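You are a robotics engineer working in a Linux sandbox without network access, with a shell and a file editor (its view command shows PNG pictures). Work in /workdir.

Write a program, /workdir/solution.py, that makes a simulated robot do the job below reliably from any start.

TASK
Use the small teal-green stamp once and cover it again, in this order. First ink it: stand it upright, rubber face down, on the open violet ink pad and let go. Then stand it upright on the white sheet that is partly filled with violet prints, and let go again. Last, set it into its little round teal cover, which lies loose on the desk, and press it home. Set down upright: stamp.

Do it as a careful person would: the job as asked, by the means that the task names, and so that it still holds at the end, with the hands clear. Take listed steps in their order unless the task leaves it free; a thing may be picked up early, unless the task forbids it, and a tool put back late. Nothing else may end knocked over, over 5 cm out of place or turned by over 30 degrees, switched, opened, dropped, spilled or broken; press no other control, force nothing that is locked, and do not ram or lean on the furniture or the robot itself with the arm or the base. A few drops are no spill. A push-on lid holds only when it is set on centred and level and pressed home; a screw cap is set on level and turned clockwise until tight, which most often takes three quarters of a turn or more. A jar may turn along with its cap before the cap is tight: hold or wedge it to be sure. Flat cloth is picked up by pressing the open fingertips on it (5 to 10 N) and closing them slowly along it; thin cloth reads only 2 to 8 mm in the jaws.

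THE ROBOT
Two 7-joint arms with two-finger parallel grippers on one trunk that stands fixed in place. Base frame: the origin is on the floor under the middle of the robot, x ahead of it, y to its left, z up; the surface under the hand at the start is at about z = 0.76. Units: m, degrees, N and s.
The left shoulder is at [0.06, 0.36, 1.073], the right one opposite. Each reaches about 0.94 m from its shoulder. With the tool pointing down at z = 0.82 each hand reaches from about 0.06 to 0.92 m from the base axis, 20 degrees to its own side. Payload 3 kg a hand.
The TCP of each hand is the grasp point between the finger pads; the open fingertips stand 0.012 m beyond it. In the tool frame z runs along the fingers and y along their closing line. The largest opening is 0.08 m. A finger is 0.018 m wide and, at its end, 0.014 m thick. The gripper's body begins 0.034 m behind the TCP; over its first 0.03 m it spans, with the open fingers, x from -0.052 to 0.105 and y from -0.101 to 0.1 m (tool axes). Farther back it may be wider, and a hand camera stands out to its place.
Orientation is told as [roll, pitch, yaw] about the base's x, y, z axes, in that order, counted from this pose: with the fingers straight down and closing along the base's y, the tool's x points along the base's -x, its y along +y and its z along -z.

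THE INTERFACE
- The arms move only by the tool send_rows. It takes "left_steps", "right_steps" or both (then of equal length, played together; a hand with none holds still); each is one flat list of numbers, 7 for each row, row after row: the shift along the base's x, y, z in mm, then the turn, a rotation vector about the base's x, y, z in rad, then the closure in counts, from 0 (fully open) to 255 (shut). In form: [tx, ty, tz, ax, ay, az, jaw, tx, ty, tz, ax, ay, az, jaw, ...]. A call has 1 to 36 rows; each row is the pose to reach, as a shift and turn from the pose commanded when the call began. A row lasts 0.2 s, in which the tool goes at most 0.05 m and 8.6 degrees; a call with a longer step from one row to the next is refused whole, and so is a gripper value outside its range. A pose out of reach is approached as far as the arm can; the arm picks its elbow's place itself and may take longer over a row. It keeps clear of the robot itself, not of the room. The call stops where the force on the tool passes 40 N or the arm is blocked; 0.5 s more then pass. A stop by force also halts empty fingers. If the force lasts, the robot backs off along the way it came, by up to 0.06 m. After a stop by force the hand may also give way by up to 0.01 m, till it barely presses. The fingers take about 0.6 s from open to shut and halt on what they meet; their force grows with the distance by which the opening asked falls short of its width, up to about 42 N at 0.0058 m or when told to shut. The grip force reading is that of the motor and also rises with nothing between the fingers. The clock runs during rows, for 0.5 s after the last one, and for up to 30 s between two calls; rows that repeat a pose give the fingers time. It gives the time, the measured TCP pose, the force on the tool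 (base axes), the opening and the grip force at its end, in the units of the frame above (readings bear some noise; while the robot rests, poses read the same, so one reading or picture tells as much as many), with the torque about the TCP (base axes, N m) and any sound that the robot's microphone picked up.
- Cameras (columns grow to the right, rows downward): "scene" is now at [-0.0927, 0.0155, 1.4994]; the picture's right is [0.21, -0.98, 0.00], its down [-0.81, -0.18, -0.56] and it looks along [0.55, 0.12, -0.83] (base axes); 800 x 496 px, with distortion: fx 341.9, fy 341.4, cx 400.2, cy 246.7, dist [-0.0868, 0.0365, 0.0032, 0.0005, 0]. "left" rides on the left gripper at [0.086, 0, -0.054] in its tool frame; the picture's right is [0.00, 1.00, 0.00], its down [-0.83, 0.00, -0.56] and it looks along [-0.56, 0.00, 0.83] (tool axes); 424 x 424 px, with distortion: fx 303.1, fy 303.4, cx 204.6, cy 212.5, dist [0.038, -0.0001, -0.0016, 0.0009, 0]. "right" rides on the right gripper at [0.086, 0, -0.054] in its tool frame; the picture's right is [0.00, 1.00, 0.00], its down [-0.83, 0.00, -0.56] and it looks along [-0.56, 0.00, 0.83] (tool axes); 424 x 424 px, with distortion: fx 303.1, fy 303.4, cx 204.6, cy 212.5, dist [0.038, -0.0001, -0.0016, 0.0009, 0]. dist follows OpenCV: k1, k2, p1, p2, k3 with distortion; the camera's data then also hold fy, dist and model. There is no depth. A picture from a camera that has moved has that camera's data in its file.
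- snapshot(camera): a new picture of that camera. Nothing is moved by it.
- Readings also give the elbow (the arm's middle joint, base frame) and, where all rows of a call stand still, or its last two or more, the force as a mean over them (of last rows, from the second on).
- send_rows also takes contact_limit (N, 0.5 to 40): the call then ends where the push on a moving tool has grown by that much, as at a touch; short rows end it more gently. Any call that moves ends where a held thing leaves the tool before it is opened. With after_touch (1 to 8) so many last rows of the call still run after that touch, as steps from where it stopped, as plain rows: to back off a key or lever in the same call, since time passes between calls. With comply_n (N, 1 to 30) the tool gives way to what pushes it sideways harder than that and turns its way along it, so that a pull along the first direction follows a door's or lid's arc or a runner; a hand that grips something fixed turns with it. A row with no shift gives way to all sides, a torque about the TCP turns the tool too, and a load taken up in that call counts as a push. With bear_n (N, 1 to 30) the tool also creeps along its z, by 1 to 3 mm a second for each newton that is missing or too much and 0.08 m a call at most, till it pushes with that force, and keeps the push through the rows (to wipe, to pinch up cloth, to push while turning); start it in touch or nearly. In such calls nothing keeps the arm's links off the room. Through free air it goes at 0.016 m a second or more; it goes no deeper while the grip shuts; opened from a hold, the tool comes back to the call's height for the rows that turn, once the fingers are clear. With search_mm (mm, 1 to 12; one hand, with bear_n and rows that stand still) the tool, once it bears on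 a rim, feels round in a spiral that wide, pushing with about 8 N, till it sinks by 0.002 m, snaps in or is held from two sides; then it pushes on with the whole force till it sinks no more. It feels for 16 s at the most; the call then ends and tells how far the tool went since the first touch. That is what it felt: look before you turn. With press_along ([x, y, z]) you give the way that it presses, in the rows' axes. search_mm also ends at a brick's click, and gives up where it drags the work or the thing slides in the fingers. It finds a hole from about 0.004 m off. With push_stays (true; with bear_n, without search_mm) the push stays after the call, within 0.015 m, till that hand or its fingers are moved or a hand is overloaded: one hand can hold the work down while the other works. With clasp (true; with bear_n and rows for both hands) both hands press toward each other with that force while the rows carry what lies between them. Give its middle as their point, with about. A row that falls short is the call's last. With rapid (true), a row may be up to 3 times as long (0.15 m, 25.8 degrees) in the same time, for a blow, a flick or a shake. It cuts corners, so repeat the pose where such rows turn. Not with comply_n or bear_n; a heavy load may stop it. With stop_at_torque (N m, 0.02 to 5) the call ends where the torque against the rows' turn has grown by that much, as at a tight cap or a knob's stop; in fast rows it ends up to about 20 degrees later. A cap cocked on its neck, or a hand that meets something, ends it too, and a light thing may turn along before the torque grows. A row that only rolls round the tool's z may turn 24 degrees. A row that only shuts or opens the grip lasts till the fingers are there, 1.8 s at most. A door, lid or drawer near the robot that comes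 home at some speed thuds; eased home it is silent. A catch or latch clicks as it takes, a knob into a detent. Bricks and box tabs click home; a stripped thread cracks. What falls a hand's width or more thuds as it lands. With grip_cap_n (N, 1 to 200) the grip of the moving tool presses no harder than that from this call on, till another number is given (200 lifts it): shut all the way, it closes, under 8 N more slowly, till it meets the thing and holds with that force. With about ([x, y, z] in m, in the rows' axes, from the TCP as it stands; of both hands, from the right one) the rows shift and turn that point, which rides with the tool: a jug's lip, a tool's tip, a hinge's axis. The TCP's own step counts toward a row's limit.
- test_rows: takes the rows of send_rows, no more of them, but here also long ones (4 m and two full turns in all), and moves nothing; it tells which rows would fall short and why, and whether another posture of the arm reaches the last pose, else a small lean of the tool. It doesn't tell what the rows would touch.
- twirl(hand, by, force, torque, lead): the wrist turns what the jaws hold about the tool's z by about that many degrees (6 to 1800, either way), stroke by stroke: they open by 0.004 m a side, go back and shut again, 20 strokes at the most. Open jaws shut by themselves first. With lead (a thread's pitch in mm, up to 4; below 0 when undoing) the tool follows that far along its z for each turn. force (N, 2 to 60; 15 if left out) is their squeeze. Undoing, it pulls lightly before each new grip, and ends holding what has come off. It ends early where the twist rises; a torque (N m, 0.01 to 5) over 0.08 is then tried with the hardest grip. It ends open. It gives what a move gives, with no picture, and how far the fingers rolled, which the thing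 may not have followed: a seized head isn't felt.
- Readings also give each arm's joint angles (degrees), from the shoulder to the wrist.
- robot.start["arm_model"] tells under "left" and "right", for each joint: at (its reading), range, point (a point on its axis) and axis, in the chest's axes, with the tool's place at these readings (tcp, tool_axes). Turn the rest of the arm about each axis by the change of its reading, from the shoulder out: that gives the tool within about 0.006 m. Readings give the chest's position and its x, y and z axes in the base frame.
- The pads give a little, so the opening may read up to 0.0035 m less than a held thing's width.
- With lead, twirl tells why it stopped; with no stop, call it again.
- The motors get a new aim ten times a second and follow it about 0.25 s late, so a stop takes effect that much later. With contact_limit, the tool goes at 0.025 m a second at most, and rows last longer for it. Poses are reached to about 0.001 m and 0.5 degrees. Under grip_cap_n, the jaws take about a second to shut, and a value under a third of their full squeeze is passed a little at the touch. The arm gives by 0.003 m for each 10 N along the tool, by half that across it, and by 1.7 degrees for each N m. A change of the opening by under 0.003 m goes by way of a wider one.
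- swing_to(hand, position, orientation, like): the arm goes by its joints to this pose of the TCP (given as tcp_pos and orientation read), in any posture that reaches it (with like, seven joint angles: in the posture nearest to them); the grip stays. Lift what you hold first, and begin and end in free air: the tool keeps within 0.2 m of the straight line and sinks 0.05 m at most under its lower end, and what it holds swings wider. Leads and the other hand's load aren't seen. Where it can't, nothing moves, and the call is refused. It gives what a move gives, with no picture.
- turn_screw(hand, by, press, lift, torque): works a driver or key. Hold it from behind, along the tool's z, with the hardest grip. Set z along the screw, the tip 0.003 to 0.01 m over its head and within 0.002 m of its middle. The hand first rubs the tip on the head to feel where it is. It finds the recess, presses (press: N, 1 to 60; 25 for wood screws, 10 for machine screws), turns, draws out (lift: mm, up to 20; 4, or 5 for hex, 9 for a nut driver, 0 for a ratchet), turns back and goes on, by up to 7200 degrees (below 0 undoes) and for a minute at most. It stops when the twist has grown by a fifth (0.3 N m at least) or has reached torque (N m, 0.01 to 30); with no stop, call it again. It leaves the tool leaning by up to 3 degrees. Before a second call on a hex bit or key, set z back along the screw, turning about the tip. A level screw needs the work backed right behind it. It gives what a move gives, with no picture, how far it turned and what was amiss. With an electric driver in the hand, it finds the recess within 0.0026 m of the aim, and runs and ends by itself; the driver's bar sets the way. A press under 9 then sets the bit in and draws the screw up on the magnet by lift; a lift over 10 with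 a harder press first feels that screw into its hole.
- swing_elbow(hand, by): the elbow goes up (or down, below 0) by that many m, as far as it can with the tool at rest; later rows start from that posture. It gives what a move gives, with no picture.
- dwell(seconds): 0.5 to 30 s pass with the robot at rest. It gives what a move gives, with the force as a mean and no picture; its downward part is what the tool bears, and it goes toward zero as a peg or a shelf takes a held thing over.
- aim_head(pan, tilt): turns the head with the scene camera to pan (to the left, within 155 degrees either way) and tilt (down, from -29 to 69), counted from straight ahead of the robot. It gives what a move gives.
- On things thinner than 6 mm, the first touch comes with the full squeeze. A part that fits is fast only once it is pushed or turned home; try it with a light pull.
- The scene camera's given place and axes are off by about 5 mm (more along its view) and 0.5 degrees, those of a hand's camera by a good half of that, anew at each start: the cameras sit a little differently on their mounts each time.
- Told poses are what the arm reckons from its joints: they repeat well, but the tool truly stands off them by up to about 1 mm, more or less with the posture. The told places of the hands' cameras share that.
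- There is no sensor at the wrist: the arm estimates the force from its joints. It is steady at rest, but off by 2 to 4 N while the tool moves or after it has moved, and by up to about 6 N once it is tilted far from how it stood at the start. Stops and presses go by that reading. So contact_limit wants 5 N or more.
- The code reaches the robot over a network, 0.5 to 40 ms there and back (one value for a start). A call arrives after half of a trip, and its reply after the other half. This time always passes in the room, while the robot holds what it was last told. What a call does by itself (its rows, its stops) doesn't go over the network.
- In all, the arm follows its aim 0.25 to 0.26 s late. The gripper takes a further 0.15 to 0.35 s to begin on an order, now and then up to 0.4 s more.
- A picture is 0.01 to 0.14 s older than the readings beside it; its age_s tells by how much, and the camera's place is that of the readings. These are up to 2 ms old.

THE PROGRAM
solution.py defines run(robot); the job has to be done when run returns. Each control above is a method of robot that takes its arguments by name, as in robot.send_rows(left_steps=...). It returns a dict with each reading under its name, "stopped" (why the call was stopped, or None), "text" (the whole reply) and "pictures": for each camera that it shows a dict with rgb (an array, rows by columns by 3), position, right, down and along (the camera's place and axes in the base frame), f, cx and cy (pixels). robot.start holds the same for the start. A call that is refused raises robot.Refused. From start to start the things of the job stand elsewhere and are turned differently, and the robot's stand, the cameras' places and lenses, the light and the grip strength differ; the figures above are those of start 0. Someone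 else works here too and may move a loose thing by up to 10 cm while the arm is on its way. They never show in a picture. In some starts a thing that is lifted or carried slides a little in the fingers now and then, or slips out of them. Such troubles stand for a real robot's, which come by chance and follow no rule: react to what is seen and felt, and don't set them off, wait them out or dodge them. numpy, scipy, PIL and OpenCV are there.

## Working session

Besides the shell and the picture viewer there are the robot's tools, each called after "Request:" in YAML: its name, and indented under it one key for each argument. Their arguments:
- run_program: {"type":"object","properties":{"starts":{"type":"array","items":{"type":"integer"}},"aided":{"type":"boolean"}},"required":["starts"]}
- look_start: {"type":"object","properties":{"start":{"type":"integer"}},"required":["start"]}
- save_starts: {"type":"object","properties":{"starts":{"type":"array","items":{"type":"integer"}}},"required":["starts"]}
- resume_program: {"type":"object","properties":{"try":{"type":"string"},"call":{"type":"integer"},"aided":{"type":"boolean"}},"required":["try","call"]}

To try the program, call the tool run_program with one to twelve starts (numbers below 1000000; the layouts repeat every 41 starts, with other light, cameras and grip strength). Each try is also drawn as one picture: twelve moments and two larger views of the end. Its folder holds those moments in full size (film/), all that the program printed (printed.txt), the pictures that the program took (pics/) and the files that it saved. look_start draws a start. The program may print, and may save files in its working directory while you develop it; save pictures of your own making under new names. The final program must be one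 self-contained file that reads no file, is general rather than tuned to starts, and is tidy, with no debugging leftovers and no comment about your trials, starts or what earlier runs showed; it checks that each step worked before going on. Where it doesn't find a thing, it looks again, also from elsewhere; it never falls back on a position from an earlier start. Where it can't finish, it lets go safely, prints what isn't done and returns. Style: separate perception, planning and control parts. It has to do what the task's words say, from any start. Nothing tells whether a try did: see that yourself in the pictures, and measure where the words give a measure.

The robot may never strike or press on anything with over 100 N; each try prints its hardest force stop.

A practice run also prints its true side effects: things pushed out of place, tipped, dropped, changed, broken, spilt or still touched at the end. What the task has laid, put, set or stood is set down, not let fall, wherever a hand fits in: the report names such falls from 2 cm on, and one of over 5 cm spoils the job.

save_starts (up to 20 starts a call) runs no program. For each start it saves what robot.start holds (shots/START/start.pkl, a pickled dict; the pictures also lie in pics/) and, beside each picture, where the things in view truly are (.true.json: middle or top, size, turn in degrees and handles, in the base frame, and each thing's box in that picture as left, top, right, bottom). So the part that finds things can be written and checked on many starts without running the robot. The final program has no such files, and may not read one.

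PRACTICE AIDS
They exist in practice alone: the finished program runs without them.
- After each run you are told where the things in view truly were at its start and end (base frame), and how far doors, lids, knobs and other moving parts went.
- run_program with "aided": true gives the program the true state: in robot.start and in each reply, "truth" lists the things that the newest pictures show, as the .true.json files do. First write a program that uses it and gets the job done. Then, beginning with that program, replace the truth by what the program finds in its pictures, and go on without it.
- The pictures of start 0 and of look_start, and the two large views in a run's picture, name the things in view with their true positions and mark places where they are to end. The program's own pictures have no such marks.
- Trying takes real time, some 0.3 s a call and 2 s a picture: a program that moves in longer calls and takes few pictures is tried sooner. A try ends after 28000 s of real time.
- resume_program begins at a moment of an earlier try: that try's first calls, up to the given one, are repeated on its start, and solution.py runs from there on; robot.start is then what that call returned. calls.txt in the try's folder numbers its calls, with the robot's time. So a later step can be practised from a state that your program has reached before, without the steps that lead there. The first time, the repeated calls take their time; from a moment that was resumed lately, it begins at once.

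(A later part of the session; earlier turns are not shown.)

Request:
run_program:
  starts: [2,4,5,7,9,11,16,17,18,26,27,28]
  aided: true

```text
start 2: the program ran to its end; ended at 72 s after 45 calls; force stops 0; side effects: teal stamp tipped; picture: runs/019_start2/film.png
truly, at the start (base frame, m): teal smile stamp middle [0.522, 0.295, 0.78], turned 97.0 degrees; violet ink pad middle [0.486, 0.12, 0.766], turned 89.0 degrees; half stamped sheet middle [0.623, -0.091, 0.76], its own corners [[0.463, -0.005, 0.76], [0.489, -0.214, 0.76], [0.784, -0.177, 0.76], [0.758, 0.031, 0.761]], 100% lying open; cover of the teal stamp middle [0.819, 0.358, 0.763], turned 111.0 degrees; pink wink stamp middle [0.638, 0.035, 0.782], turned -50.0 degrees; lid of the violet ink pad middle [0.7, 0.3, 0.766], turned -90.0 degrees; cover of the pink stamp middle [0.638, 0.035, 0.763], turned -50.0 degrees; cream heart stamp middle [0.671, 0.041, 0.782], turned -100.0 degrees
truly, at the end (base frame, m): teal smile stamp middle [0.475, 0.216, 0.771], turned 107.0 degrees; violet ink pad middle [0.486, 0.121, 0.766], turned 89.0 degrees; half stamped sheet middle [0.623, -0.091, 0.76], its own corners [[0.463, -0.005, 0.76], [0.489, -0.214, 0.76], [0.784, -0.177, 0.76], [0.758, 0.031, 0.761]], 100% lying open; pink wink stamp middle [0.638, 0.035, 0.782], turned -50.0 degrees; cover of the pink stamp middle [0.638, 0.035, 0.763], turned -50.0 degrees; cream heart stamp middle [0.671, 0.041, 0.782], turned -100.0 degrees; cover of the cream stamp middle [0.671, 0.041, 0.763], turned -100.0 degrees; lid of the red ink pad middle [0.54, -0.63, 0.77], turned -86.0 degrees; red ink pad middle [0.54, -0.628, 0.766], turned -86.0 degrees; lid of the green ink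 pad middle [0.535, -0.75, 0.77], turned -93.0 degrees; green ink pad middle [0.535, -0.748, 0.766], turned -93.0 degrees
   13 find sheet True [ 549. -114.  760.]
   21 calibrate [ 0.8 -0.7  1.5 -2.5  1.   8. ]
   21 find pad True [486. 120. 772.]
   21 find cover True [819.4 356.5 762. ] sup 1.00 err [ 0.4 -1.5 -0.1] true tilt 0
   21 find stamp True [522.9 295.1 760. ] tilt 0 sup 1.00 err [ 0.9  0.1 -0.4] true tilt 0
   21 plan_carry left pitch 0 yaw -15>-15 z 0.816 cost 15
   23 find stamp True [521.7 294.5 760. ] tilt 0 sup 1.00 err [-0.3 -0.5 -0.4] true tilt 0
   26 find stamp True [521.4 294.3 760. ] tilt 0 sup 0.94 err [-0.6 -0.7 -0.4] true tilt 0
On the way to the violet ink pad: the stamp is not seen in the fingers.
On the way to the violet ink pad: the stamp is not seen in the fingers.
On the way to the violet ink pad: the stamp is not seen in the fingers.
On the way to the violet ink pad: the stamp is not seen in the fingers.
On the way to the violet ink pad: the stamp is not seen in the fingers.
On the way to the violet ink pad: the stamp is not seen in the fingers.
On the way to the violet ink pad: the stamp is not seen in the fingers.
On the way to the violet ink pad: the stamp is not seen in the fingers.
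Gave up: 8 attempts failed. Not done: ink the stamp, stamp the sheet, cover the stamp.
   [45 send_rows] stopped in row 8 (left hand): the held thing left the tool; the commanded pose is now the 
The arm is not back at rest: the left arm was stopped in row 8 (left hand): the held thing left the tool; the commanded pose is now the measured one.
calls 46 pictures 19 cpu 12.9

start 4: the program ran to its end; ended at 86 s after 50 calls; force stops 0; side effects: none; picture: runs/019_start4/film.png
truly, at the start (base frame, m): teal smile stamp middle [0.681, 0.254, 0.78], turned -93.0 degrees; violet ink pad middle [0.797, 0.135, 0.766], turned -143.0 degrees; half stamped sheet middle [0.723, -0.141, 0.76], its own corners [[0.563, -0.055, 0.76], [0.589, -0.264, 0.76], [0.884, -0.227, 0.76], [0.858, -0.019, 0.761]], 100% lying open; cover of the teal stamp middle [0.902, 0.107, 0.763], turned 124.0 degrees; pink wink stamp middle [0.738, -0.015, 0.782], turned -50.0 degrees; cream heart stamp middle [0.771, -0.009, 0.782], turned -100.0 degrees; cover of the pink stamp middle [0.738, -0.015, 0.763], turned -50.0 degrees; cover of the cream stamp middle [0.771, -0.009, 0.763], turned -100.0 degrees; lid of the violet ink pad middle [0.8, 0.25, 0.766], turned -90.0 degrees
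truly, at the end (base frame, m): teal smile stamp middle [0.682, 0.259, 0.78], turned -94.0 degrees; violet ink pad middle [0.797, 0.135, 0.766], turned -143.0 degrees; half stamped sheet middle [0.723, -0.141, 0.76], its own corners [[0.563, -0.055, 0.76], [0.589, -0.264, 0.76], [0.884, -0.227, 0.76], [0.858, -0.019, 0.761]], 100% lying open; cover of the teal stamp middle [0.902, 0.107, 0.763], turned 124.0 degrees; lid of the red ink pad middle [0.64, -0.68, 0.77], turned -86.0 degrees; red ink pad middle [0.64, -0.678, 0.766], turned -86.0 degrees
   13 find sheet True [ 652.7 -159.5  760. ]
   21 calibrate [-1.8 -1.   1.9  0.3 -0.3  9.9]
   21 find pad True [796.7 135.5 772. ]
   21 find cover True [902.4 106.4 762. ] sup 1.00 err [ 0.4 -0.6 -0.1] true tilt 0
   21 find stamp True [681.7 253.9 760. ] tilt 0 sup 0.96 err [ 0.7 -0.1 -0.4] true tilt 0
   21 plan_carry left pitch 0 yaw 75>75 z 0.816 cost 15
   23 find stamp True [681.  253.5 760. ] tilt 0 sup 1.00 err [ 0.  -0.5 -0.4] true tilt 0
   26 find stamp True [681.  252.9 760. ] tilt 0 sup 1.00 err [-0.  -1.1 -0.4] true tilt 0
On the way to the violet ink pad: the stamp is not seen in the fingers.
On the way to the violet ink pad: the stamp is not seen in the fingers.
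On the way to the violet ink pad: the stamp is not seen in the fingers.
On the way to the violet ink pad: the stamp is not seen in the fingers.
On the way to the violet ink pad: the stamp is not seen in the fingers.
On the way to the violet ink pad: the stamp is not seen in the fingers.
On the way to the violet ink pad: the stamp is not seen in the fingers.
On the way to the violet ink pad: the stamp is not seen in the fingers.
Gave up: 8 attempts failed. Not done: ink the stamp, stamp the sheet, cover the stamp.
   [47 send_rows] stopped in row 10 (left hand): the force on the tool changed by as much as was asked; the 
   47 touch_down True z 30.4 F [0.4, 1.7, -0.9]
calls 51 pictures 19 cpu 13.4

start 5: the program ran to its end; ended at 87 s after 50 calls; force stops 0; side effects: none; picture: runs/019_start5/film.png
truly, at the start (base frame, m): teal smile stamp middle [0.641, 0.257, 0.78], turned -95.0 degrees; violet ink pad middle [0.618, 0.132, 0.766], turned -75.0 degrees; half stamped sheet middle [0.723, -0.091, 0.76], its own corners [[0.563, -0.005, 0.76], [0.589, -0.214, 0.76], [0.884, -0.177, 0.76], [0.858, 0.031, 0.761]], 100% lying open; cover of the teal stamp middle [0.92, 0.322, 0.763], turned -83.0 degrees; pink wink stamp middle [0.738, 0.035, 0.782], turned -50.0 degrees; cover of the pink stamp middle [0.738, 0.035, 0.763], turned -50.0 degrees; cream heart stamp middle [0.771, 0.041, 0.782], turned -100.0 degrees; cover of the cream stamp middle [0.771, 0.041, 0.763], turned -100.0 degrees; lid of the violet ink pad middle [0.8, 0.3, 0.766], turned -90.0 degrees
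truly, at the end (base frame, m): teal smile stamp middle [0.643, 0.262, 0.78], turned -98.0 degrees; violet ink pad middle [0.618, 0.132, 0.766], turned -75.0 degrees; half stamped sheet middle [0.723, -0.091, 0.76], its own corners [[0.563, -0.005, 0.76], [0.589, -0.214, 0.76], [0.884, -0.177, 0.76], [0.858, 0.031, 0.761]], 100% lying open; lid of the red ink pad middle [0.64, -0.63, 0.77], turned -86.0 degrees; red ink pad middle [0.64, -0.628, 0.766], turned -86.0 degrees
   13 find sheet True [ 646.7 -103.2  760. ]
   21 calibrate [-0.9  1.7  0.4 -3.3  2.6 -0.3]
   21 find pad True [618.7 132.8 772. ]
   21 find cover True [920.3 322.3 762. ] sup 1.00 err [ 0.3  0.3 -0.1] true tilt 0
   21 find stamp True [640.3 256.8 760. ] tilt 0 sup 0.94 err [-0.7 -0.2 -0.4] true tilt 0
   21 plan_carry left pitch 0 yaw 75>75 z 0.816 cost 13
   23 find stamp True [641.1 256.8 760. ] tilt 0 sup 1.00 err [ 0.1 -0.2 -0.4] true tilt 0
   26 find stamp True [640.9 256.5 760. ] tilt 0 sup 1.00 err [-0.1 -0.5 -0.4] true tilt 0
On the way to the violet ink pad: the stamp is not seen in the fingers.
On the way to the violet ink pad: the stamp is not seen in the fingers.
On the way to the violet ink pad: the stamp is not seen in the fingers.
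On the way to the violet ink pad: the stamp is not seen in the fingers.
On the way to the violet ink pad: the stamp is not seen in the fingers.
On the way to the violet ink pad: the stamp is not seen in the fingers.
On the way to the violet ink pad: the stamp is not seen in the fingers.
On the way to the violet ink pad: the stamp is not seen in the fingers.
Gave up: 8 attempts failed. Not done: ink the stamp, stamp the sheet, cover the stamp.
   [47 send_rows] stopped in row 10 (left hand): the force on the tool changed by as much as was asked; the 
   47 touch_down True z 31.3 F [-2.2, 1.2, 0.0]
calls 51 pictures 19 cpu 11.8

start 7: the program ran to its end; ended at 95 s after 54 calls; force stops 0; side effects: none; picture: runs/019_start7/film.png
truly, at the start (base frame, m): teal smile stamp middle [0.516, 0.324, 0.78], turned -50.0 degrees; violet ink pad middle [0.486, 0.199, 0.766], turned -113.0 degrees; half stamped sheet middle [0.623, -0.141, 0.76], its own corners [[0.463, -0.055, 0.76], [0.489, -0.264, 0.76], [0.784, -0.227, 0.76], [0.758, -0.019, 0.761]], 100% lying open; cover of the teal stamp middle [0.767, 0.014, 0.763], turned 80.0 degrees; pink wink stamp middle [0.638, -0.015, 0.782], turned -50.0 degrees; cover of the pink stamp middle [0.638, -0.015, 0.763], turned -50.0 degrees; cream heart stamp middle [0.671, -0.009, 0.782], turned -100.0 degrees; cover of the cream stamp middle [0.671, -0.009, 0.763], turned -100.0 degrees; lid of the violet ink pad middle [0.7, 0.25, 0.766], turned -90.0 degrees
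truly, at the end (base frame, m): teal smile stamp middle [0.579, 0.324, 0.78], turned -46.0 degrees; violet ink pad middle [0.486, 0.199, 0.766], turned -113.0 degrees; half stamped sheet middle [0.623, -0.141, 0.76], its own corners [[0.463, -0.055, 0.76], [0.489, -0.264, 0.76], [0.784, -0.227, 0.76], [0.758, -0.019, 0.761]], 100% lying open; cover of the teal stamp middle [0.767, 0.014, 0.763], turned 80.0 degrees; lid of the red ink pad middle [0.54, -0.68, 0.77], turned -86.0 degrees; red ink pad middle [0.54, -0.678, 0.766], turned -86.0 degrees; lid of the violet ink pad middle [0.7, 0.25, 0.766], turned -90.0 degrees
   13 find sheet True [ 554.5 -161.6  760. ]
   21 calibrate [-0.6 -3.8  4.3  4.  -4.3 -1.2]
   21 find pad True [484.5 199.4 772. ]
   21 find cover True [766.5  13.8 762. ] sup 1.00 err [-0.5 -0.2 -0.1] true tilt 0
   21 find stamp True [515.8 324.  760. ] tilt 0 sup 0.99 err [-0.2 -0.  -0.4] true tilt 0
   21 plan_carry left pitch 0 yaw 60>60 z 0.816 cost 23
   24 find stamp False
On the way to the violet ink pad: the stamp is not standing where it was.
   27 find stamp True [575.6 317.6 760. ] tilt 0 sup 0.99 err [ 0.6 -0.4 -0.4] true tilt 0
   27 plan_carry left pitch 0 yaw 60>60 z 0.816 cost 7
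   29 find stamp True [575.4 317.7 760. ] tilt 0 sup 0.99 err [ 0.4 -0.3 -0.4] true tilt 0
   32 find stamp True [575.8 318.  760. ] tilt 0 sup 0.90 err [ 0.8  0.  -0.4] true tilt 0
On the way to the violet ink pad: the stamp is not seen in the fingers.
On the way to the violet ink pad: the stamp is not seen in the fingers.
On the way to the violet ink pad: the stamp is not seen in the fingers.
On the way to the violet ink pad: the stamp is not seen in the fingers.
On the way to the violet ink pad: the stamp is not seen in the fingers.
On the way to the violet ink pad: the stamp is not seen in the fingers.
On the way to the violet ink pad: the stamp is not seen in the fingers.
Gave up: 8 attempts failed. Not done: ink the stamp, stamp the sheet, cover the stamp.
   [51 send_rows] stopped in row 10 (left hand): the force on the tool changed by as much as was asked; the 
   51 touch_down True z 31.3 F [-0.7, 0.9, 0.6]
calls 55 pictures 20 cpu 14.5

start 9: the program ran to its end; ended at 87 s after 50 calls; force stops 0; side effects: none; picture: runs/019_start9/film.png
truly, at the start (base frame, m): teal smile stamp middle [0.719, 0.168, 0.78], turned -99.0 degrees; violet ink pad middle [0.609, 0.058, 0.766], turned -158.0 degrees; half stamped sheet middle [0.723, -0.141, 0.76], its own corners [[0.563, -0.055, 0.76], [0.589, -0.264, 0.76], [0.884, -0.227, 0.76], [0.858, -0.019, 0.761]], 100% lying open; cover of the teal stamp middle [0.893, 0.134, 0.763], turned -135.0 degrees; lid of the violet ink pad middle [0.8, 0.25, 0.766], turned -90.0 degrees; pink wink stamp middle [0.738, -0.015, 0.782], turned -50.0 degrees; cover of the pink stamp middle [0.738, -0.015, 0.763], turned -50.0 degrees; cream heart stamp middle [0.771, -0.009, 0.782], turned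 -100.0 degrees
truly, at the end (base frame, m): teal smile stamp middle [0.724, 0.167, 0.78], turned -99.0 degrees; violet ink pad middle [0.609, 0.058, 0.766], turned -158.0 degrees; half stamped sheet middle [0.723, -0.141, 0.76], its own corners [[0.563, -0.055, 0.76], [0.589, -0.264, 0.76], [0.884, -0.227, 0.76], [0.858, -0.019, 0.761]], 100% lying open; cover of the teal stamp middle [0.893, 0.134, 0.763], turned -135.0 degrees; lid of the red ink pad middle [0.64, -0.68, 0.77], turned -86.0 degrees; red ink pad middle [0.64, -0.678, 0.766], turned -86.0 degrees
   13 find sheet True [ 692.4 -210.   760. ]
   21 calibrate [ 1.5 -1.8 -0.8  1.5  2.3 -0.4]
   21 find pad True [610.4  59.  772. ]
   21 find cover True [893.3 134.  762. ] sup 1.00 err [ 0.3 -0.  -0.1] true tilt 0
   21 find stamp True [719.1 168.  760. ] tilt 0 sup 0.97 err [ 0.1 -0.  -0.4] true tilt 0
   21 plan_carry left pitch 0 yaw -15>-15 z 0.816 cost 13
   23 find stamp True [719.  168.4 760. ] tilt 0 sup 1.00 err [-0.   0.4 -0.4] true tilt 0
   26 find stamp True [718.3 168.6 760. ] tilt 0 sup 1.00 err [-0.7  0.6 -0.4] true tilt 0
On the way to the violet ink pad: the stamp is not seen in the fingers.
On the way to the violet ink pad: the stamp is not seen in the fingers.
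On the way to the violet ink pad: the stamp is not seen in the fingers.
On the way to the violet ink pad: the stamp is not seen in the fingers.
On the way to the violet ink pad: the stamp is not seen in the fingers.
On the way to the violet ink pad: the stamp is not seen in the fingers.
On the way to the violet ink pad: the stamp is not seen in the fingers.
On the way to the violet ink pad: the stamp is not seen in the fingers.
Gave up: 8 attempts failed. Not done: ink the stamp, stamp the sheet, cover the stamp.
   [47 send_rows] stopped in row 12 (left hand): the force on the tool changed by as much as was asked; the 
   47 touch_down True z 29.4 F [0.5, -0.4, 1.0]
calls 51 pictures 19 cpu 15.8

start 11: the program ran to its end; ended at 136 s after 74 calls; force stops 0; side effects: none; picture: runs/019_start11/film.png
truly, at the start (base frame, m): teal smile stamp middle [0.612, 0.335, 0.78], turned 21.0 degrees; violet ink pad middle [0.574, 0.009, 0.766], turned 118.0 degrees; half stamped sheet middle [0.673, -0.191, 0.76], its own corners [[0.513, -0.105, 0.76], [0.539, -0.314, 0.76], [0.834, -0.277, 0.76], [0.808, -0.069, 0.761]], 100% lying open; cover of the teal stamp middle [0.825, 0.033, 0.763], turned 26.0 degrees; pink wink stamp middle [0.688, -0.065, 0.782], turned -50.0 degrees; cream heart stamp middle [0.721, -0.059, 0.782], turned -100.0 degrees; cover of the pink stamp middle [0.688, -0.065, 0.763], turned -50.0 degrees; lid of the violet ink pad middle [0.75, 0.2, 0.766], turned -90.0 degrees; cover of the cream stamp middle [0.721, -0.059, 0.763], turned -100.0 degrees
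truly, at the end (base frame, m): teal smile stamp middle [0.828, 0.032, 0.782], turned -54.0 degrees; violet ink pad middle [0.574, 0.008, 0.766], turned 118.0 degrees; half stamped sheet middle [0.673, -0.19, 0.76], its own corners [[0.513, -0.102, 0.76], [0.537, -0.311, 0.76], [0.832, -0.277, 0.76], [0.808, -0.069, 0.761]], 100% lying open; cover of the teal stamp middle [0.828, 0.032, 0.763], turned 26.0 degrees; lid of the red ink pad middle [0.59, -0.73, 0.77], turned -86.0 degrees; red ink pad middle [0.59, -0.728, 0.766], turned -86.0 degrees
1.8]
   21 find pad True [574.  10. 772.]
   21 find cover True [825.5  34.2 762. ] sup 0.96 err [ 0.5  1.2 -0.1] true tilt 0
   21 find stamp True [612.1 335.9 760. ] tilt 0 sup 1.00 err [ 0.1  0.9 -0.4] true tilt 0
   21 plan_carry left pitch -25 yaw 75>30 z 0.816 cost 109
   24 find stamp True [611.9 336.1 760. ] tilt 0 sup 0.99 err [-0.1  1.1 -0.4] true tilt 0
   27 find stamp True [611.8 335.9 760. ] tilt 0 sup 0.85 err [-0.2  0.9 -0.4] true tilt 0
   32 look_holding foot [12.6  0.3 27. ] axis [-24.   -0.3] sup 0.69 open 19.5 z 26.1 tilt 0.6 err [ 0.2  1.  -0.2] true tilt 1
   32 find pad True [572.  10. 772.]
   34 look_holding foot [12.5  0.2 27.1] axis [-24.1  -0.3] sup 0.71 open 19.5 z 16.7 tilt 0.6 err [0.5 1.  0.4] true tilt 1
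   36 dab 41.8 z 42.8
   39 find stamp True [572.5  10.3 772. ] tilt 0 sup 0.97 err [ 1.5  1.3 -0.4] true tilt 0
Done: ink the stamp.
   39 plan_carry left pitch 0 yaw 30>30 z 0.816 cost 9
   41 find stamp True [572.2  10.2 772. ] tilt 0 sup 0.90 err [ 1.2  1.2 -0.4] true tilt 0
   44 find stamp True [572.3  10.3 772. ] tilt 0 sup 0.94 err [ 1.3  1.3 -0.4] true tilt 0
   49 look_holding foot [ 0.4  0.5 29.8] axis [-0.7 -1.2] sup 0.91 open 18.9 z 26.4 tilt 1.6 err [ 1.   1.2 -1. ] true tilt 0
   49 find sheet True [ 602. -202.  760.]
   51 look_holding foot [ 0.4  0.5 29.9] axis [-0.8 -1.2] sup 0.90 open 18.9 z 5.0 tilt 1.7 err [ 1.3  1.7 -1.3] true tilt 0
   53 dab 28.9 z 29.1
   56 find stamp True [ 602.4 -202.6  760. ] tilt 0 sup 0.75 err [ 0.4  1.4 -0.4] true tilt 0
Done: stamp the sheet.
   56 plan_carry left pitch -18 yaw 30>0 z 0.816 cost 21
   58 find stamp True [ 602.1 -202.8  760. ] tilt 0 sup 0.89 err [ 0.1  1.2 -0.4] true tilt 0
   61 find stamp True [ 602.4 -202.5  760. ] tilt 0 sup 0.83 err [ 0.4  1.5 -0.4] true tilt 0
   66 look_holding foot [ 9.8  0.5 28.3] axis [-17.9  -2. ] sup 0.90 open 18.7 z 26.2 tilt 2.1 err [ 0.1  1.5 -0.1] true tilt 0
   66 find cover True [825.5  34.6 762. ] sup 1.00 err [ 0.5  1.6 -0.1] true tilt 0
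   68 look_holding foot [ 9.   0.5 27.7] axis [-17.8  -2.6] sup 0.68 open 18.7 z 11.5 tilt 0.5 err [-0.   0.6  0.2] true tilt 2
   [69 send_rows] heard: snap | stopped in row 14 (left hand): the force on the tool changed by as much as was asked; the 
   69 touch_down True z 32.1 F [1.4, -0.5, 1.5]
   70 touch_down False z 31.4 F [0.4, 1.0, 13.5]
   73 find stamp True [828.2  33.2 760. ] tilt 0 sup 0.98 err [ 0.2  1.2 -1.4] true tilt 0
Done: cover the stamp.
calls 75 pictures 24 cpu 16.6

start 16: the program ran to its end; ended at 93 s after 52 calls; force stops 0; side effects: none; picture: runs/019_start16/film.png
truly, at the start (base frame, m): teal smile stamp middle [0.813, 0.143, 0.78], turned 16.0 degrees; violet ink pad middle [0.57, 0.291, 0.766], turned -37.0 degrees; half stamped sheet middle [0.623, -0.141, 0.76], its own corners [[0.463, -0.055, 0.76], [0.489, -0.264, 0.76], [0.784, -0.227, 0.76], [0.758, -0.019, 0.761]], 100% lying open; cover of the teal stamp middle [0.82, -0.071, 0.763], turned 112.0 degrees; lid of the violet ink pad middle [0.7, 0.25, 0.766], turned -90.0 degrees; pink wink stamp middle [0.638, -0.015, 0.782], turned -50.0 degrees; cover of the pink stamp middle [0.638, -0.015, 0.763], turned -50.0 degrees; cream heart stamp middle [0.671, -0.009, 0.782], turned -100.0 degrees; cover of the cream stamp middle [0.671, -0.009, 0.763], turned -100.0 degrees
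truly, at the end (base frame, m): teal smile stamp middle [0.815, 0.148, 0.78], turned 16.0 degrees; violet ink pad middle [0.57, 0.291, 0.766], turned -37.0 degrees; half stamped sheet middle [0.623, -0.141, 0.76], its own corners [[0.463, -0.055, 0.76], [0.489, -0.264, 0.76], [0.784, -0.227, 0.76], [0.758, -0.019, 0.761]], 100% lying open; cover of the teal stamp middle [0.82, -0.071, 0.763], turned 112.0 degrees; lid of the red ink pad middle [0.54, -0.68, 0.77], turned -86.0 degrees; red ink pad middle [0.54, -0.678, 0.766], turned -86.0 degrees; lid of the violet ink pad middle [0.7, 0.25, 0.766], turned -90.0 degrees
   13 find sheet True [ 549.1 -158.4  760. ]
   21 calibrate [ 2.1 -3.3  1.6  1.   3.4 -3.6]
   21 find pad True [570.1 290.6 772. ]
   21 find cover True [820.2 -70.7 762. ] sup 0.90 err [ 0.2  0.3 -0.1] true tilt 0
   21 find stamp True [813.1 143.6 760. ] tilt 0 sup 1.00 err [ 0.1  0.6 -0.4] true tilt 0
   21 plan_carry left pitch 0 yaw 60>60 z 0.816 cost 16
   23 find stamp True [813.2 143.  760. ] tilt 0 sup 1.00 err [ 0.2  0.  -0.4] true tilt 0
   26 find stamp True [812.9 142.9 760. ] tilt 0 sup 0.96 err [-0.1 -0.1 -0.4] true tilt 0
On the way to the violet ink pad: the stamp is not seen in the fingers.
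On the way to the violet ink pad: the stamp is not seen in the fingers.
On the way to the violet ink pad: the stamp is not seen in the fingers.
On the way to the violet ink pad: the stamp is not seen in the fingers.
On the way to the violet ink pad: the stamp is not seen in the fingers.
On the way to the violet ink pad: the stamp is not seen in the fingers.
On the way to the violet ink pad: the stamp is not seen in the fingers.
On the way to the violet ink pad: the stamp is not seen in the fingers.
Gave up: 8 attempts failed. Not done: ink the stamp, stamp the sheet, cover the stamp.
   [49 send_rows] stopped in row 11 (left hand): the force on the tool changed by as much as was asked; the 
   49 touch_down True z 30.0 F [-0.2, 0.8, -1.1]
calls 53 pictures 19 cpu 14.6

start 17: the program ran to its end; ended at 92 s after 51 calls; force stops 0; side effects: none; picture: runs/019_start17/film.png
truly, at the start (base frame, m): teal smile stamp middle [0.591, 0.332, 0.78], turned -90.0 degrees; violet ink pad middle [0.489, 0.193, 0.766], turned 52.0 degrees; half stamped sheet middle [0.623, -0.141, 0.76], its own corners [[0.463, -0.055, 0.76], [0.489, -0.264, 0.76], [0.784, -0.227, 0.76], [0.758, -0.019, 0.761]], 100% lying open; cover of the teal stamp middle [0.59, 0.173, 0.763], turned -72.0 degrees; pink wink stamp middle [0.638, -0.015, 0.782], turned -50.0 degrees; cream heart stamp middle [0.671, -0.009, 0.782], turned -100.0 degrees; cover of the pink stamp middle [0.638, -0.015, 0.763], turned -50.0 degrees; cover of the cream stamp middle [0.671, -0.009, 0.763], turned -100.0 degrees
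truly, at the end (base frame, m): teal smile stamp middle [0.592, 0.337, 0.78], turned -90.0 degrees; violet ink pad middle [0.489, 0.193, 0.766], turned 52.0 degrees; half stamped sheet middle [0.623, -0.141, 0.76], its own corners [[0.463, -0.055, 0.76], [0.489, -0.264, 0.76], [0.784, -0.227, 0.76], [0.758, -0.019, 0.761]], 100% lying open; cover of the teal stamp middle [0.59, 0.173, 0.763], turned -72.0 degrees; lid of the red ink pad middle [0.54, -0.68, 0.77], turned -86.0 degrees; red ink pad middle [0.54, -0.678, 0.766], turned -86.0 degrees; lid of the violet ink pad middle [0.7, 0.25, 0.766], turned -90.0 degrees
   14 find sheet True [ 549. -156.  760.]
   22 calibrate [ 1.8 -1.5  2.  -1.7 -1.9 -4.9]
   22 find pad True [490. 194. 772.]
   22 find cover True [589.4 173.2 762. ] sup 1.00 err [-0.6  0.2 -0.1] true tilt 0
   22 find stamp True [590.6 331.7 760. ] tilt 0 sup 0.96 err [-0.4 -0.3 -0.4] true tilt 0
   22 plan_carry left pitch 0 yaw 75>75 z 0.816 cost 17
   24 find stamp True [591.2 332.8 760. ] tilt 0 sup 0.96 err [ 0.2  0.8 -0.4] true tilt 0
   27 find stamp True [590.7 332.9 760. ] tilt 0 sup 0.88 err [-0.3  0.9 -0.4] true tilt 0
On the way to the violet ink pad: the stamp is not seen in the fingers.
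On the way to the violet ink pad: the stamp is not seen in the fingers.
On the way to the violet ink pad: the stamp is not seen in the fingers.
On the way to the violet ink pad: the stamp is not seen in the fingers.
On the way to the violet ink pad: the stamp is not seen in the fingers.
On the way to the violet ink pad: the stamp is not seen in the fingers.
On the way to the violet ink pad: the stamp is not seen in the fingers.
On the way to the violet ink pad: the stamp is not seen in the fingers.
Gave up: 8 attempts failed. Not done: ink the stamp, stamp the sheet, cover the stamp.
   [48 send_rows] stopped in row 9 (left hand): the force on the tool changed by as much as was asked; the c
   48 touch_down True z 29.8 F [-2.4, 0.9, -0.2]
calls 52 pictures 19 cpu 13.9

start 18: the program ran to its end; ended at 89 s after 51 calls; force stops 0; side effects: none; picture: runs/019_start18/film.png
truly, at the start (base frame, m): teal smile stamp middle [0.757, 0.329, 0.78], turned -55.0 degrees; violet ink pad middle [0.564, 0.219, 0.766], turned 122.0 degrees; half stamped sheet middle [0.623, -0.141, 0.76], its own corners [[0.463, -0.055, 0.76], [0.489, -0.264, 0.76], [0.784, -0.227, 0.76], [0.758, -0.019, 0.761]], 100% lying open; cover of the teal stamp middle [0.856, 0.078, 0.763], turned -153.0 degrees; pink wink stamp middle [0.638, -0.015, 0.782], turned -50.0 degrees; cream heart stamp middle [0.671, -0.009, 0.782], turned -100.0 degrees; cover of the pink stamp middle [0.638, -0.015, 0.763], turned -50.0 degrees; cover of the cream stamp middle [0.671, -0.009, 0.763], turned -100.0 degrees; lid of the violet ink pad middle [0.7, 0.25, 0.766], turned -90.0 degrees
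truly, at the end (base frame, m): teal smile stamp middle [0.757, 0.334, 0.78], turned -55.0 degrees; violet ink pad middle [0.564, 0.219, 0.766], turned 122.0 degrees; half stamped sheet middle [0.623, -0.141, 0.76], its own corners [[0.463, -0.055, 0.76], [0.489, -0.264, 0.76], [0.784, -0.227, 0.76], [0.758, -0.019, 0.761]], 100% lying open; cover of the teal stamp middle [0.856, 0.078, 0.763], turned -153.0 degrees; lid of the red ink pad middle [0.54, -0.68, 0.77], turned -86.0 degrees; red ink pad middle [0.54, -0.678, 0.766], turned -86.0 degrees; lid of the violet ink pad middle [0.7, 0.25, 0.766], turned -90.0 degrees
   13 find sheet True [ 551.2 -162.3  760. ]
   21 calibrate [-0.7 -0.3  0.4 -3.  -1.2  6.7]
   21 find pad True [565.2 219.7 772. ]
   21 find cover True [857.4  78.2 762. ] sup 1.00 err [ 1.4  0.2 -0.1] true tilt 0
   21 find stamp True [757.3 329.4 760. ] tilt 0 sup 1.00 err [ 0.3  0.4 -0.4] true tilt 0
   21 plan_carry left pitch 0 yaw 90>90 z 0.816 cost 18
   23 find stamp True [757.2 329.3 760. ] tilt 0 sup 0.99 err [ 0.2  0.3 -0.4] true tilt 0
   26 find stamp True [757.3 329.3 760. ] tilt 0 sup 0.87 err [ 0.3  0.3 -0.4] true tilt 0
On the way to the violet ink pad: the stamp is not seen in the fingers.
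On the way to the violet ink pad: the stamp is not seen in the fingers.
On the way to the violet ink pad: the stamp is not seen in the fingers.
On the way to the violet ink pad: the stamp is not seen in the fingers.
On the way to the violet ink pad: the stamp is not seen in the fingers.
On the way to the violet ink pad: the stamp is not seen in the fingers.
On the way to the violet ink pad: the stamp is not seen in the fingers.
On the way to the violet ink pad: the stamp is not seen in the fingers.
Gave up: 8 attempts failed. Not done: ink the stamp, stamp the sheet, cover the stamp.
   [48 send_rows] stopped in row 11 (left hand): the force on the tool changed by as much as was asked; the 
   48 touch_down True z 29.4 F [0.5, 0.8, 0.9]
calls 52 pictures 19 cpu 13.2

start 26: the program ran to its end; ended at 87 s after 50 calls; force stops 0; side effects: none; picture: runs/019_start26/film.png
truly, at the start (base frame, m): teal smile stamp middle [0.624, 0.191, 0.78], turned 104.0 degrees; violet ink pad middle [0.582, 0.056, 0.766], turned 157.0 degrees; half stamped sheet middle [0.673, -0.141, 0.76], its own corners [[0.513, -0.055, 0.76], [0.539, -0.264, 0.76], [0.834, -0.227, 0.76], [0.808, -0.019, 0.761]], 100% lying open; cover of the teal stamp middle [0.89, -0.133, 0.763], turned 140.0 degrees; lid of the violet ink pad middle [0.75, 0.25, 0.766], turned -90.0 degrees; pink wink stamp middle [0.688, -0.015, 0.782], turned -50.0 degrees; cover of the pink stamp middle [0.688, -0.015, 0.763], turned -50.0 degrees; cream heart stamp middle [0.721, -0.009, 0.782], turned -100.0 degrees; cover of the cream stamp middle [0.721, -0.009, 0.763], turned -100.0 degrees
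truly, at the end (base frame, m): teal smile stamp middle [0.629, 0.189, 0.78], turned 104.0 degrees; violet ink pad middle [0.582, 0.056, 0.766], turned 157.0 degrees; half stamped sheet middle [0.673, -0.141, 0.76], its own corners [[0.513, -0.055, 0.76], [0.539, -0.264, 0.76], [0.834, -0.227, 0.76], [0.808, -0.019, 0.761]], 100% lying open; cover of the teal stamp middle [0.89, -0.133, 0.763], turned 140.0 degrees; lid of the red ink pad middle [0.59, -0.68, 0.77], turned -86.0 degrees; red ink pad middle [0.59, -0.678, 0.766], turned -86.0 degrees
   13 find sheet True [ 593.3 -158.7  760. ]
   21 calibrate [ 4.1  0.9  1.8 -2.   2.3 -1.2]
   21 find pad True [582.3  56.3 772. ]
   21 find cover True [ 889.3 -134.   762. ] sup 0.85 err [-0.7 -1.  -0.1] true tilt 0
   21 find stamp True [624.  190.5 760. ] tilt 0 sup 1.00 err [ 0.  -0.5 -0.4] true tilt 0
   21 plan_carry left pitch 0 yaw -15>-15 z 0.816 cost 13
   23 find stamp True [623.7 190.1 760. ] tilt 0 sup 1.00 err [-0.3 -0.9 -0.4] true tilt 0
   26 find stamp True [623.8 189.8 760. ] tilt 0 sup 0.95 err [-0.2 -1.2 -0.4] true tilt 0
On the way to the violet ink pad: the stamp is not seen in the fingers.
On the way to the violet ink pad: the stamp is not seen in the fingers.
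On the way to the violet ink pad: the stamp is not seen in the fingers.
On the way to the violet ink pad: the stamp is not seen in the fingers.
On the way to the violet ink pad: the stamp is not seen in the fingers.
On the way to the violet ink pad: the stamp is not seen in the fingers.
On the way to the violet ink pad: the stamp is not seen in the fingers.
On the way to the violet ink pad: the stamp is not seen in the fingers.
Gave up: 8 attempts failed. Not done: ink the stamp, stamp the sheet, cover the stamp.
   [47 send_rows] stopped in row 11 (left hand): the force on the tool changed by as much as was asked; the 
   47 touch_down True z 29.2 F [-0.9, -0.9, 2.5]
calls 51 pictures 19 cpu 14.3

start 27: the program ran to its end; ended at 94 s after 52 calls; force stops 0; side effects: none; picture: runs/019_start27/film.png
truly, at the start (base frame, m): teal smile stamp middle [0.58, 0.412, 0.78], turned -75.0 degrees; violet ink pad middle [0.538, 0.164, 0.766], turned -106.0 degrees; half stamped sheet middle [0.673, -0.091, 0.76], its own corners [[0.513, -0.005, 0.76], [0.539, -0.214, 0.76], [0.834, -0.177, 0.76], [0.808, 0.031, 0.761]], 100% lying open; cover of the teal stamp middle [0.683, 0.221, 0.763], turned -26.0 degrees; pink wink stamp middle [0.688, 0.035, 0.782], turned -50.0 degrees; cover of the pink stamp middle [0.688, 0.035, 0.763], turned -50.0 degrees; cream heart stamp middle [0.721, 0.041, 0.782], turned -100.0 degrees; cover of the cream stamp middle [0.721, 0.041, 0.763], turned -100.0 degrees; lid of the violet ink pad middle [0.75, 0.3, 0.766], turned -90.0 degrees
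truly, at the end (base frame, m): teal smile stamp middle [0.599, 0.379, 0.78], turned -75.0 degrees; violet ink pad middle [0.538, 0.164, 0.766], turned -106.0 degrees; half stamped sheet middle [0.673, -0.091, 0.76], its own corners [[0.513, -0.005, 0.76], [0.539, -0.214, 0.76], [0.834, -0.177, 0.76], [0.808, 0.031, 0.761]], 100% lying open; cover of the teal stamp middle [0.683, 0.221, 0.763], turned -26.0 degrees; lid of the red ink pad middle [0.59, -0.63, 0.77], turned -86.0 degrees; red ink pad middle [0.59, -0.628, 0.766], turned -86.0 degrees; lid of the green ink pad middle [0.585, -0.75, 0.77], turned -93.0 degrees
   13 find sheet True [ 597. -114.  760.]
   21 calibrate [ 0.1  0.6  2.8 -3.9  0.1  0.6]
   21 find pad True [536. 164. 772.]
   21 find cover True [683.8 220.2 762. ] sup 0.93 err [ 0.8 -0.8 -0.1] true tilt 0
   21 find stamp True [580.8 410.9 760. ] tilt 0 sup 0.97 err [ 0.8 -1.1 -0.4] true tilt 0
   21 plan_carry left pitch 44 yaw -60>-60 z 0.816 cost 55
   23 find stamp True [580.1 411.  760. ] tilt 0 sup 0.93 err [ 0.1 -1.  -0.4] true tilt 0
   26 find stamp True [580.1 411.2 760. ] tilt 0 sup 0.95 err [ 0.1 -0.8 -0.4] true tilt 0
On the way to the violet ink pad: the stamp is not seen in the fingers.
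On the way to the violet ink pad: the stamp is not seen in the fingers.
On the way to the violet ink pad: the stamp is not seen in the fingers.
On the way to the violet ink pad: the stamp is not seen in the fingers.
On the way to the violet ink pad: the stamp is not seen in the fingers.
On the way to the violet ink pad: the stamp is not seen in the fingers.
On the way to the violet ink pad: the stamp is not seen in the fingers.
On the way to the violet ink pad: the stamp is not seen in the fingers.
Gave up: 8 attempts failed. Not done: ink the stamp, stamp the sheet, cover the stamp.
   [49 send_rows] stopped in row 9 (left hand): the force on the tool changed by as much as was asked; the c
   49 touch_down True z 30.3 F [-2.2, -1.0, 0.7]
calls 53 pictures 19 cpu 14.4

start 28: the program ran to its end; ended at 87 s after 50 calls; force stops 0; side effects: none; picture: runs/019_start28/film.png
truly, at the start (base frame, m): teal smile stamp middle [0.816, 0.191, 0.78], turned 161.0 degrees; violet ink pad middle [0.694, 0.074, 0.766], turned -158.0 degrees; half stamped sheet middle [0.723, -0.141, 0.76], its own corners [[0.563, -0.055, 0.76], [0.589, -0.264, 0.76], [0.884, -0.227, 0.76], [0.858, -0.019, 0.761]], 100% lying open; cover of the teal stamp middle [0.942, 0.246, 0.763], turned -97.0 degrees; pink wink stamp middle [0.738, -0.015, 0.782], turned -50.0 degrees; cover of the pink stamp middle [0.738, -0.015, 0.763], turned -50.0 degrees; cream heart stamp middle [0.771, -0.009, 0.782], turned -100.0 degrees; cover of the cream stamp middle [0.771, -0.009, 0.763], turned -100.0 degrees; lid of the violet ink pad middle [0.8, 0.25, 0.766], turned -90.0 degrees
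truly, at the end (base frame, m): teal smile stamp middle [0.821, 0.187, 0.78], turned 161.0 degrees; violet ink pad middle [0.694, 0.074, 0.766], turned -158.0 degrees; half stamped sheet middle [0.723, -0.141, 0.76], its own corners [[0.563, -0.055, 0.76], [0.589, -0.264, 0.76], [0.884, -0.227, 0.76], [0.858, -0.019, 0.761]], 100% lying open; cover of the teal stamp middle [0.942, 0.246, 0.763], turned -97.0 degrees; lid of the red ink pad middle [0.64, -0.68, 0.77], turned -86.0 degrees; red ink pad middle [0.64, -0.678, 0.766], turned -86.0 degrees
   13 find sheet True [ 691. -180.  760.]
   21 calibrate [-0.8  5.1 -2.3 -0.8  0.6  1.7]
   21 find pad True [694.  74. 772.]
   21 find cover True [941.5 245.1 762. ] sup 1.00 err [-0.5 -0.9 -0.1] true tilt 0
   21 find stamp True [815.4 190.9 760. ] tilt 0 sup 1.00 err [-0.6 -0.1 -0.4] true tilt 0
   21 plan_carry left pitch 0 yaw -45>-45 z 0.816 cost 13
   23 find stamp True [815.8 191.4 760. ] tilt 0 sup 1.00 err [-0.2  0.4 -0.4] true tilt 0
   26 find stamp True [815.8 191.4 760. ] tilt 0 sup 0.99 err [-0.2  0.4 -0.4] true tilt 0
On the way to the violet ink pad: the stamp is not seen in the fingers.
On the way to the violet ink pad: the stamp is not seen in the fingers.
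On the way to the violet ink pad: the stamp is not seen in the fingers.
On the way to the violet ink pad: the stamp is not seen in the fingers.
On the way to the violet ink pad: the stamp is not seen in the fingers.
On the way to the violet ink pad: the stamp is not seen in the fingers.
On the way to the violet ink pad: the stamp is not seen in the fingers.
On the way to the violet ink pad: the stamp is not seen in the fingers.
Gave up: 8 attempts failed. Not done: ink the stamp, stamp the sheet, cover the stamp.
   [47 send_rows] stopped in row 13 (left hand): the force on the tool changed by as much as was asked; the 
   47 touch_down True z 29.9 F [0.2, -0.1, -0.6]
calls 51 pictures 19 cpu 13.4
```

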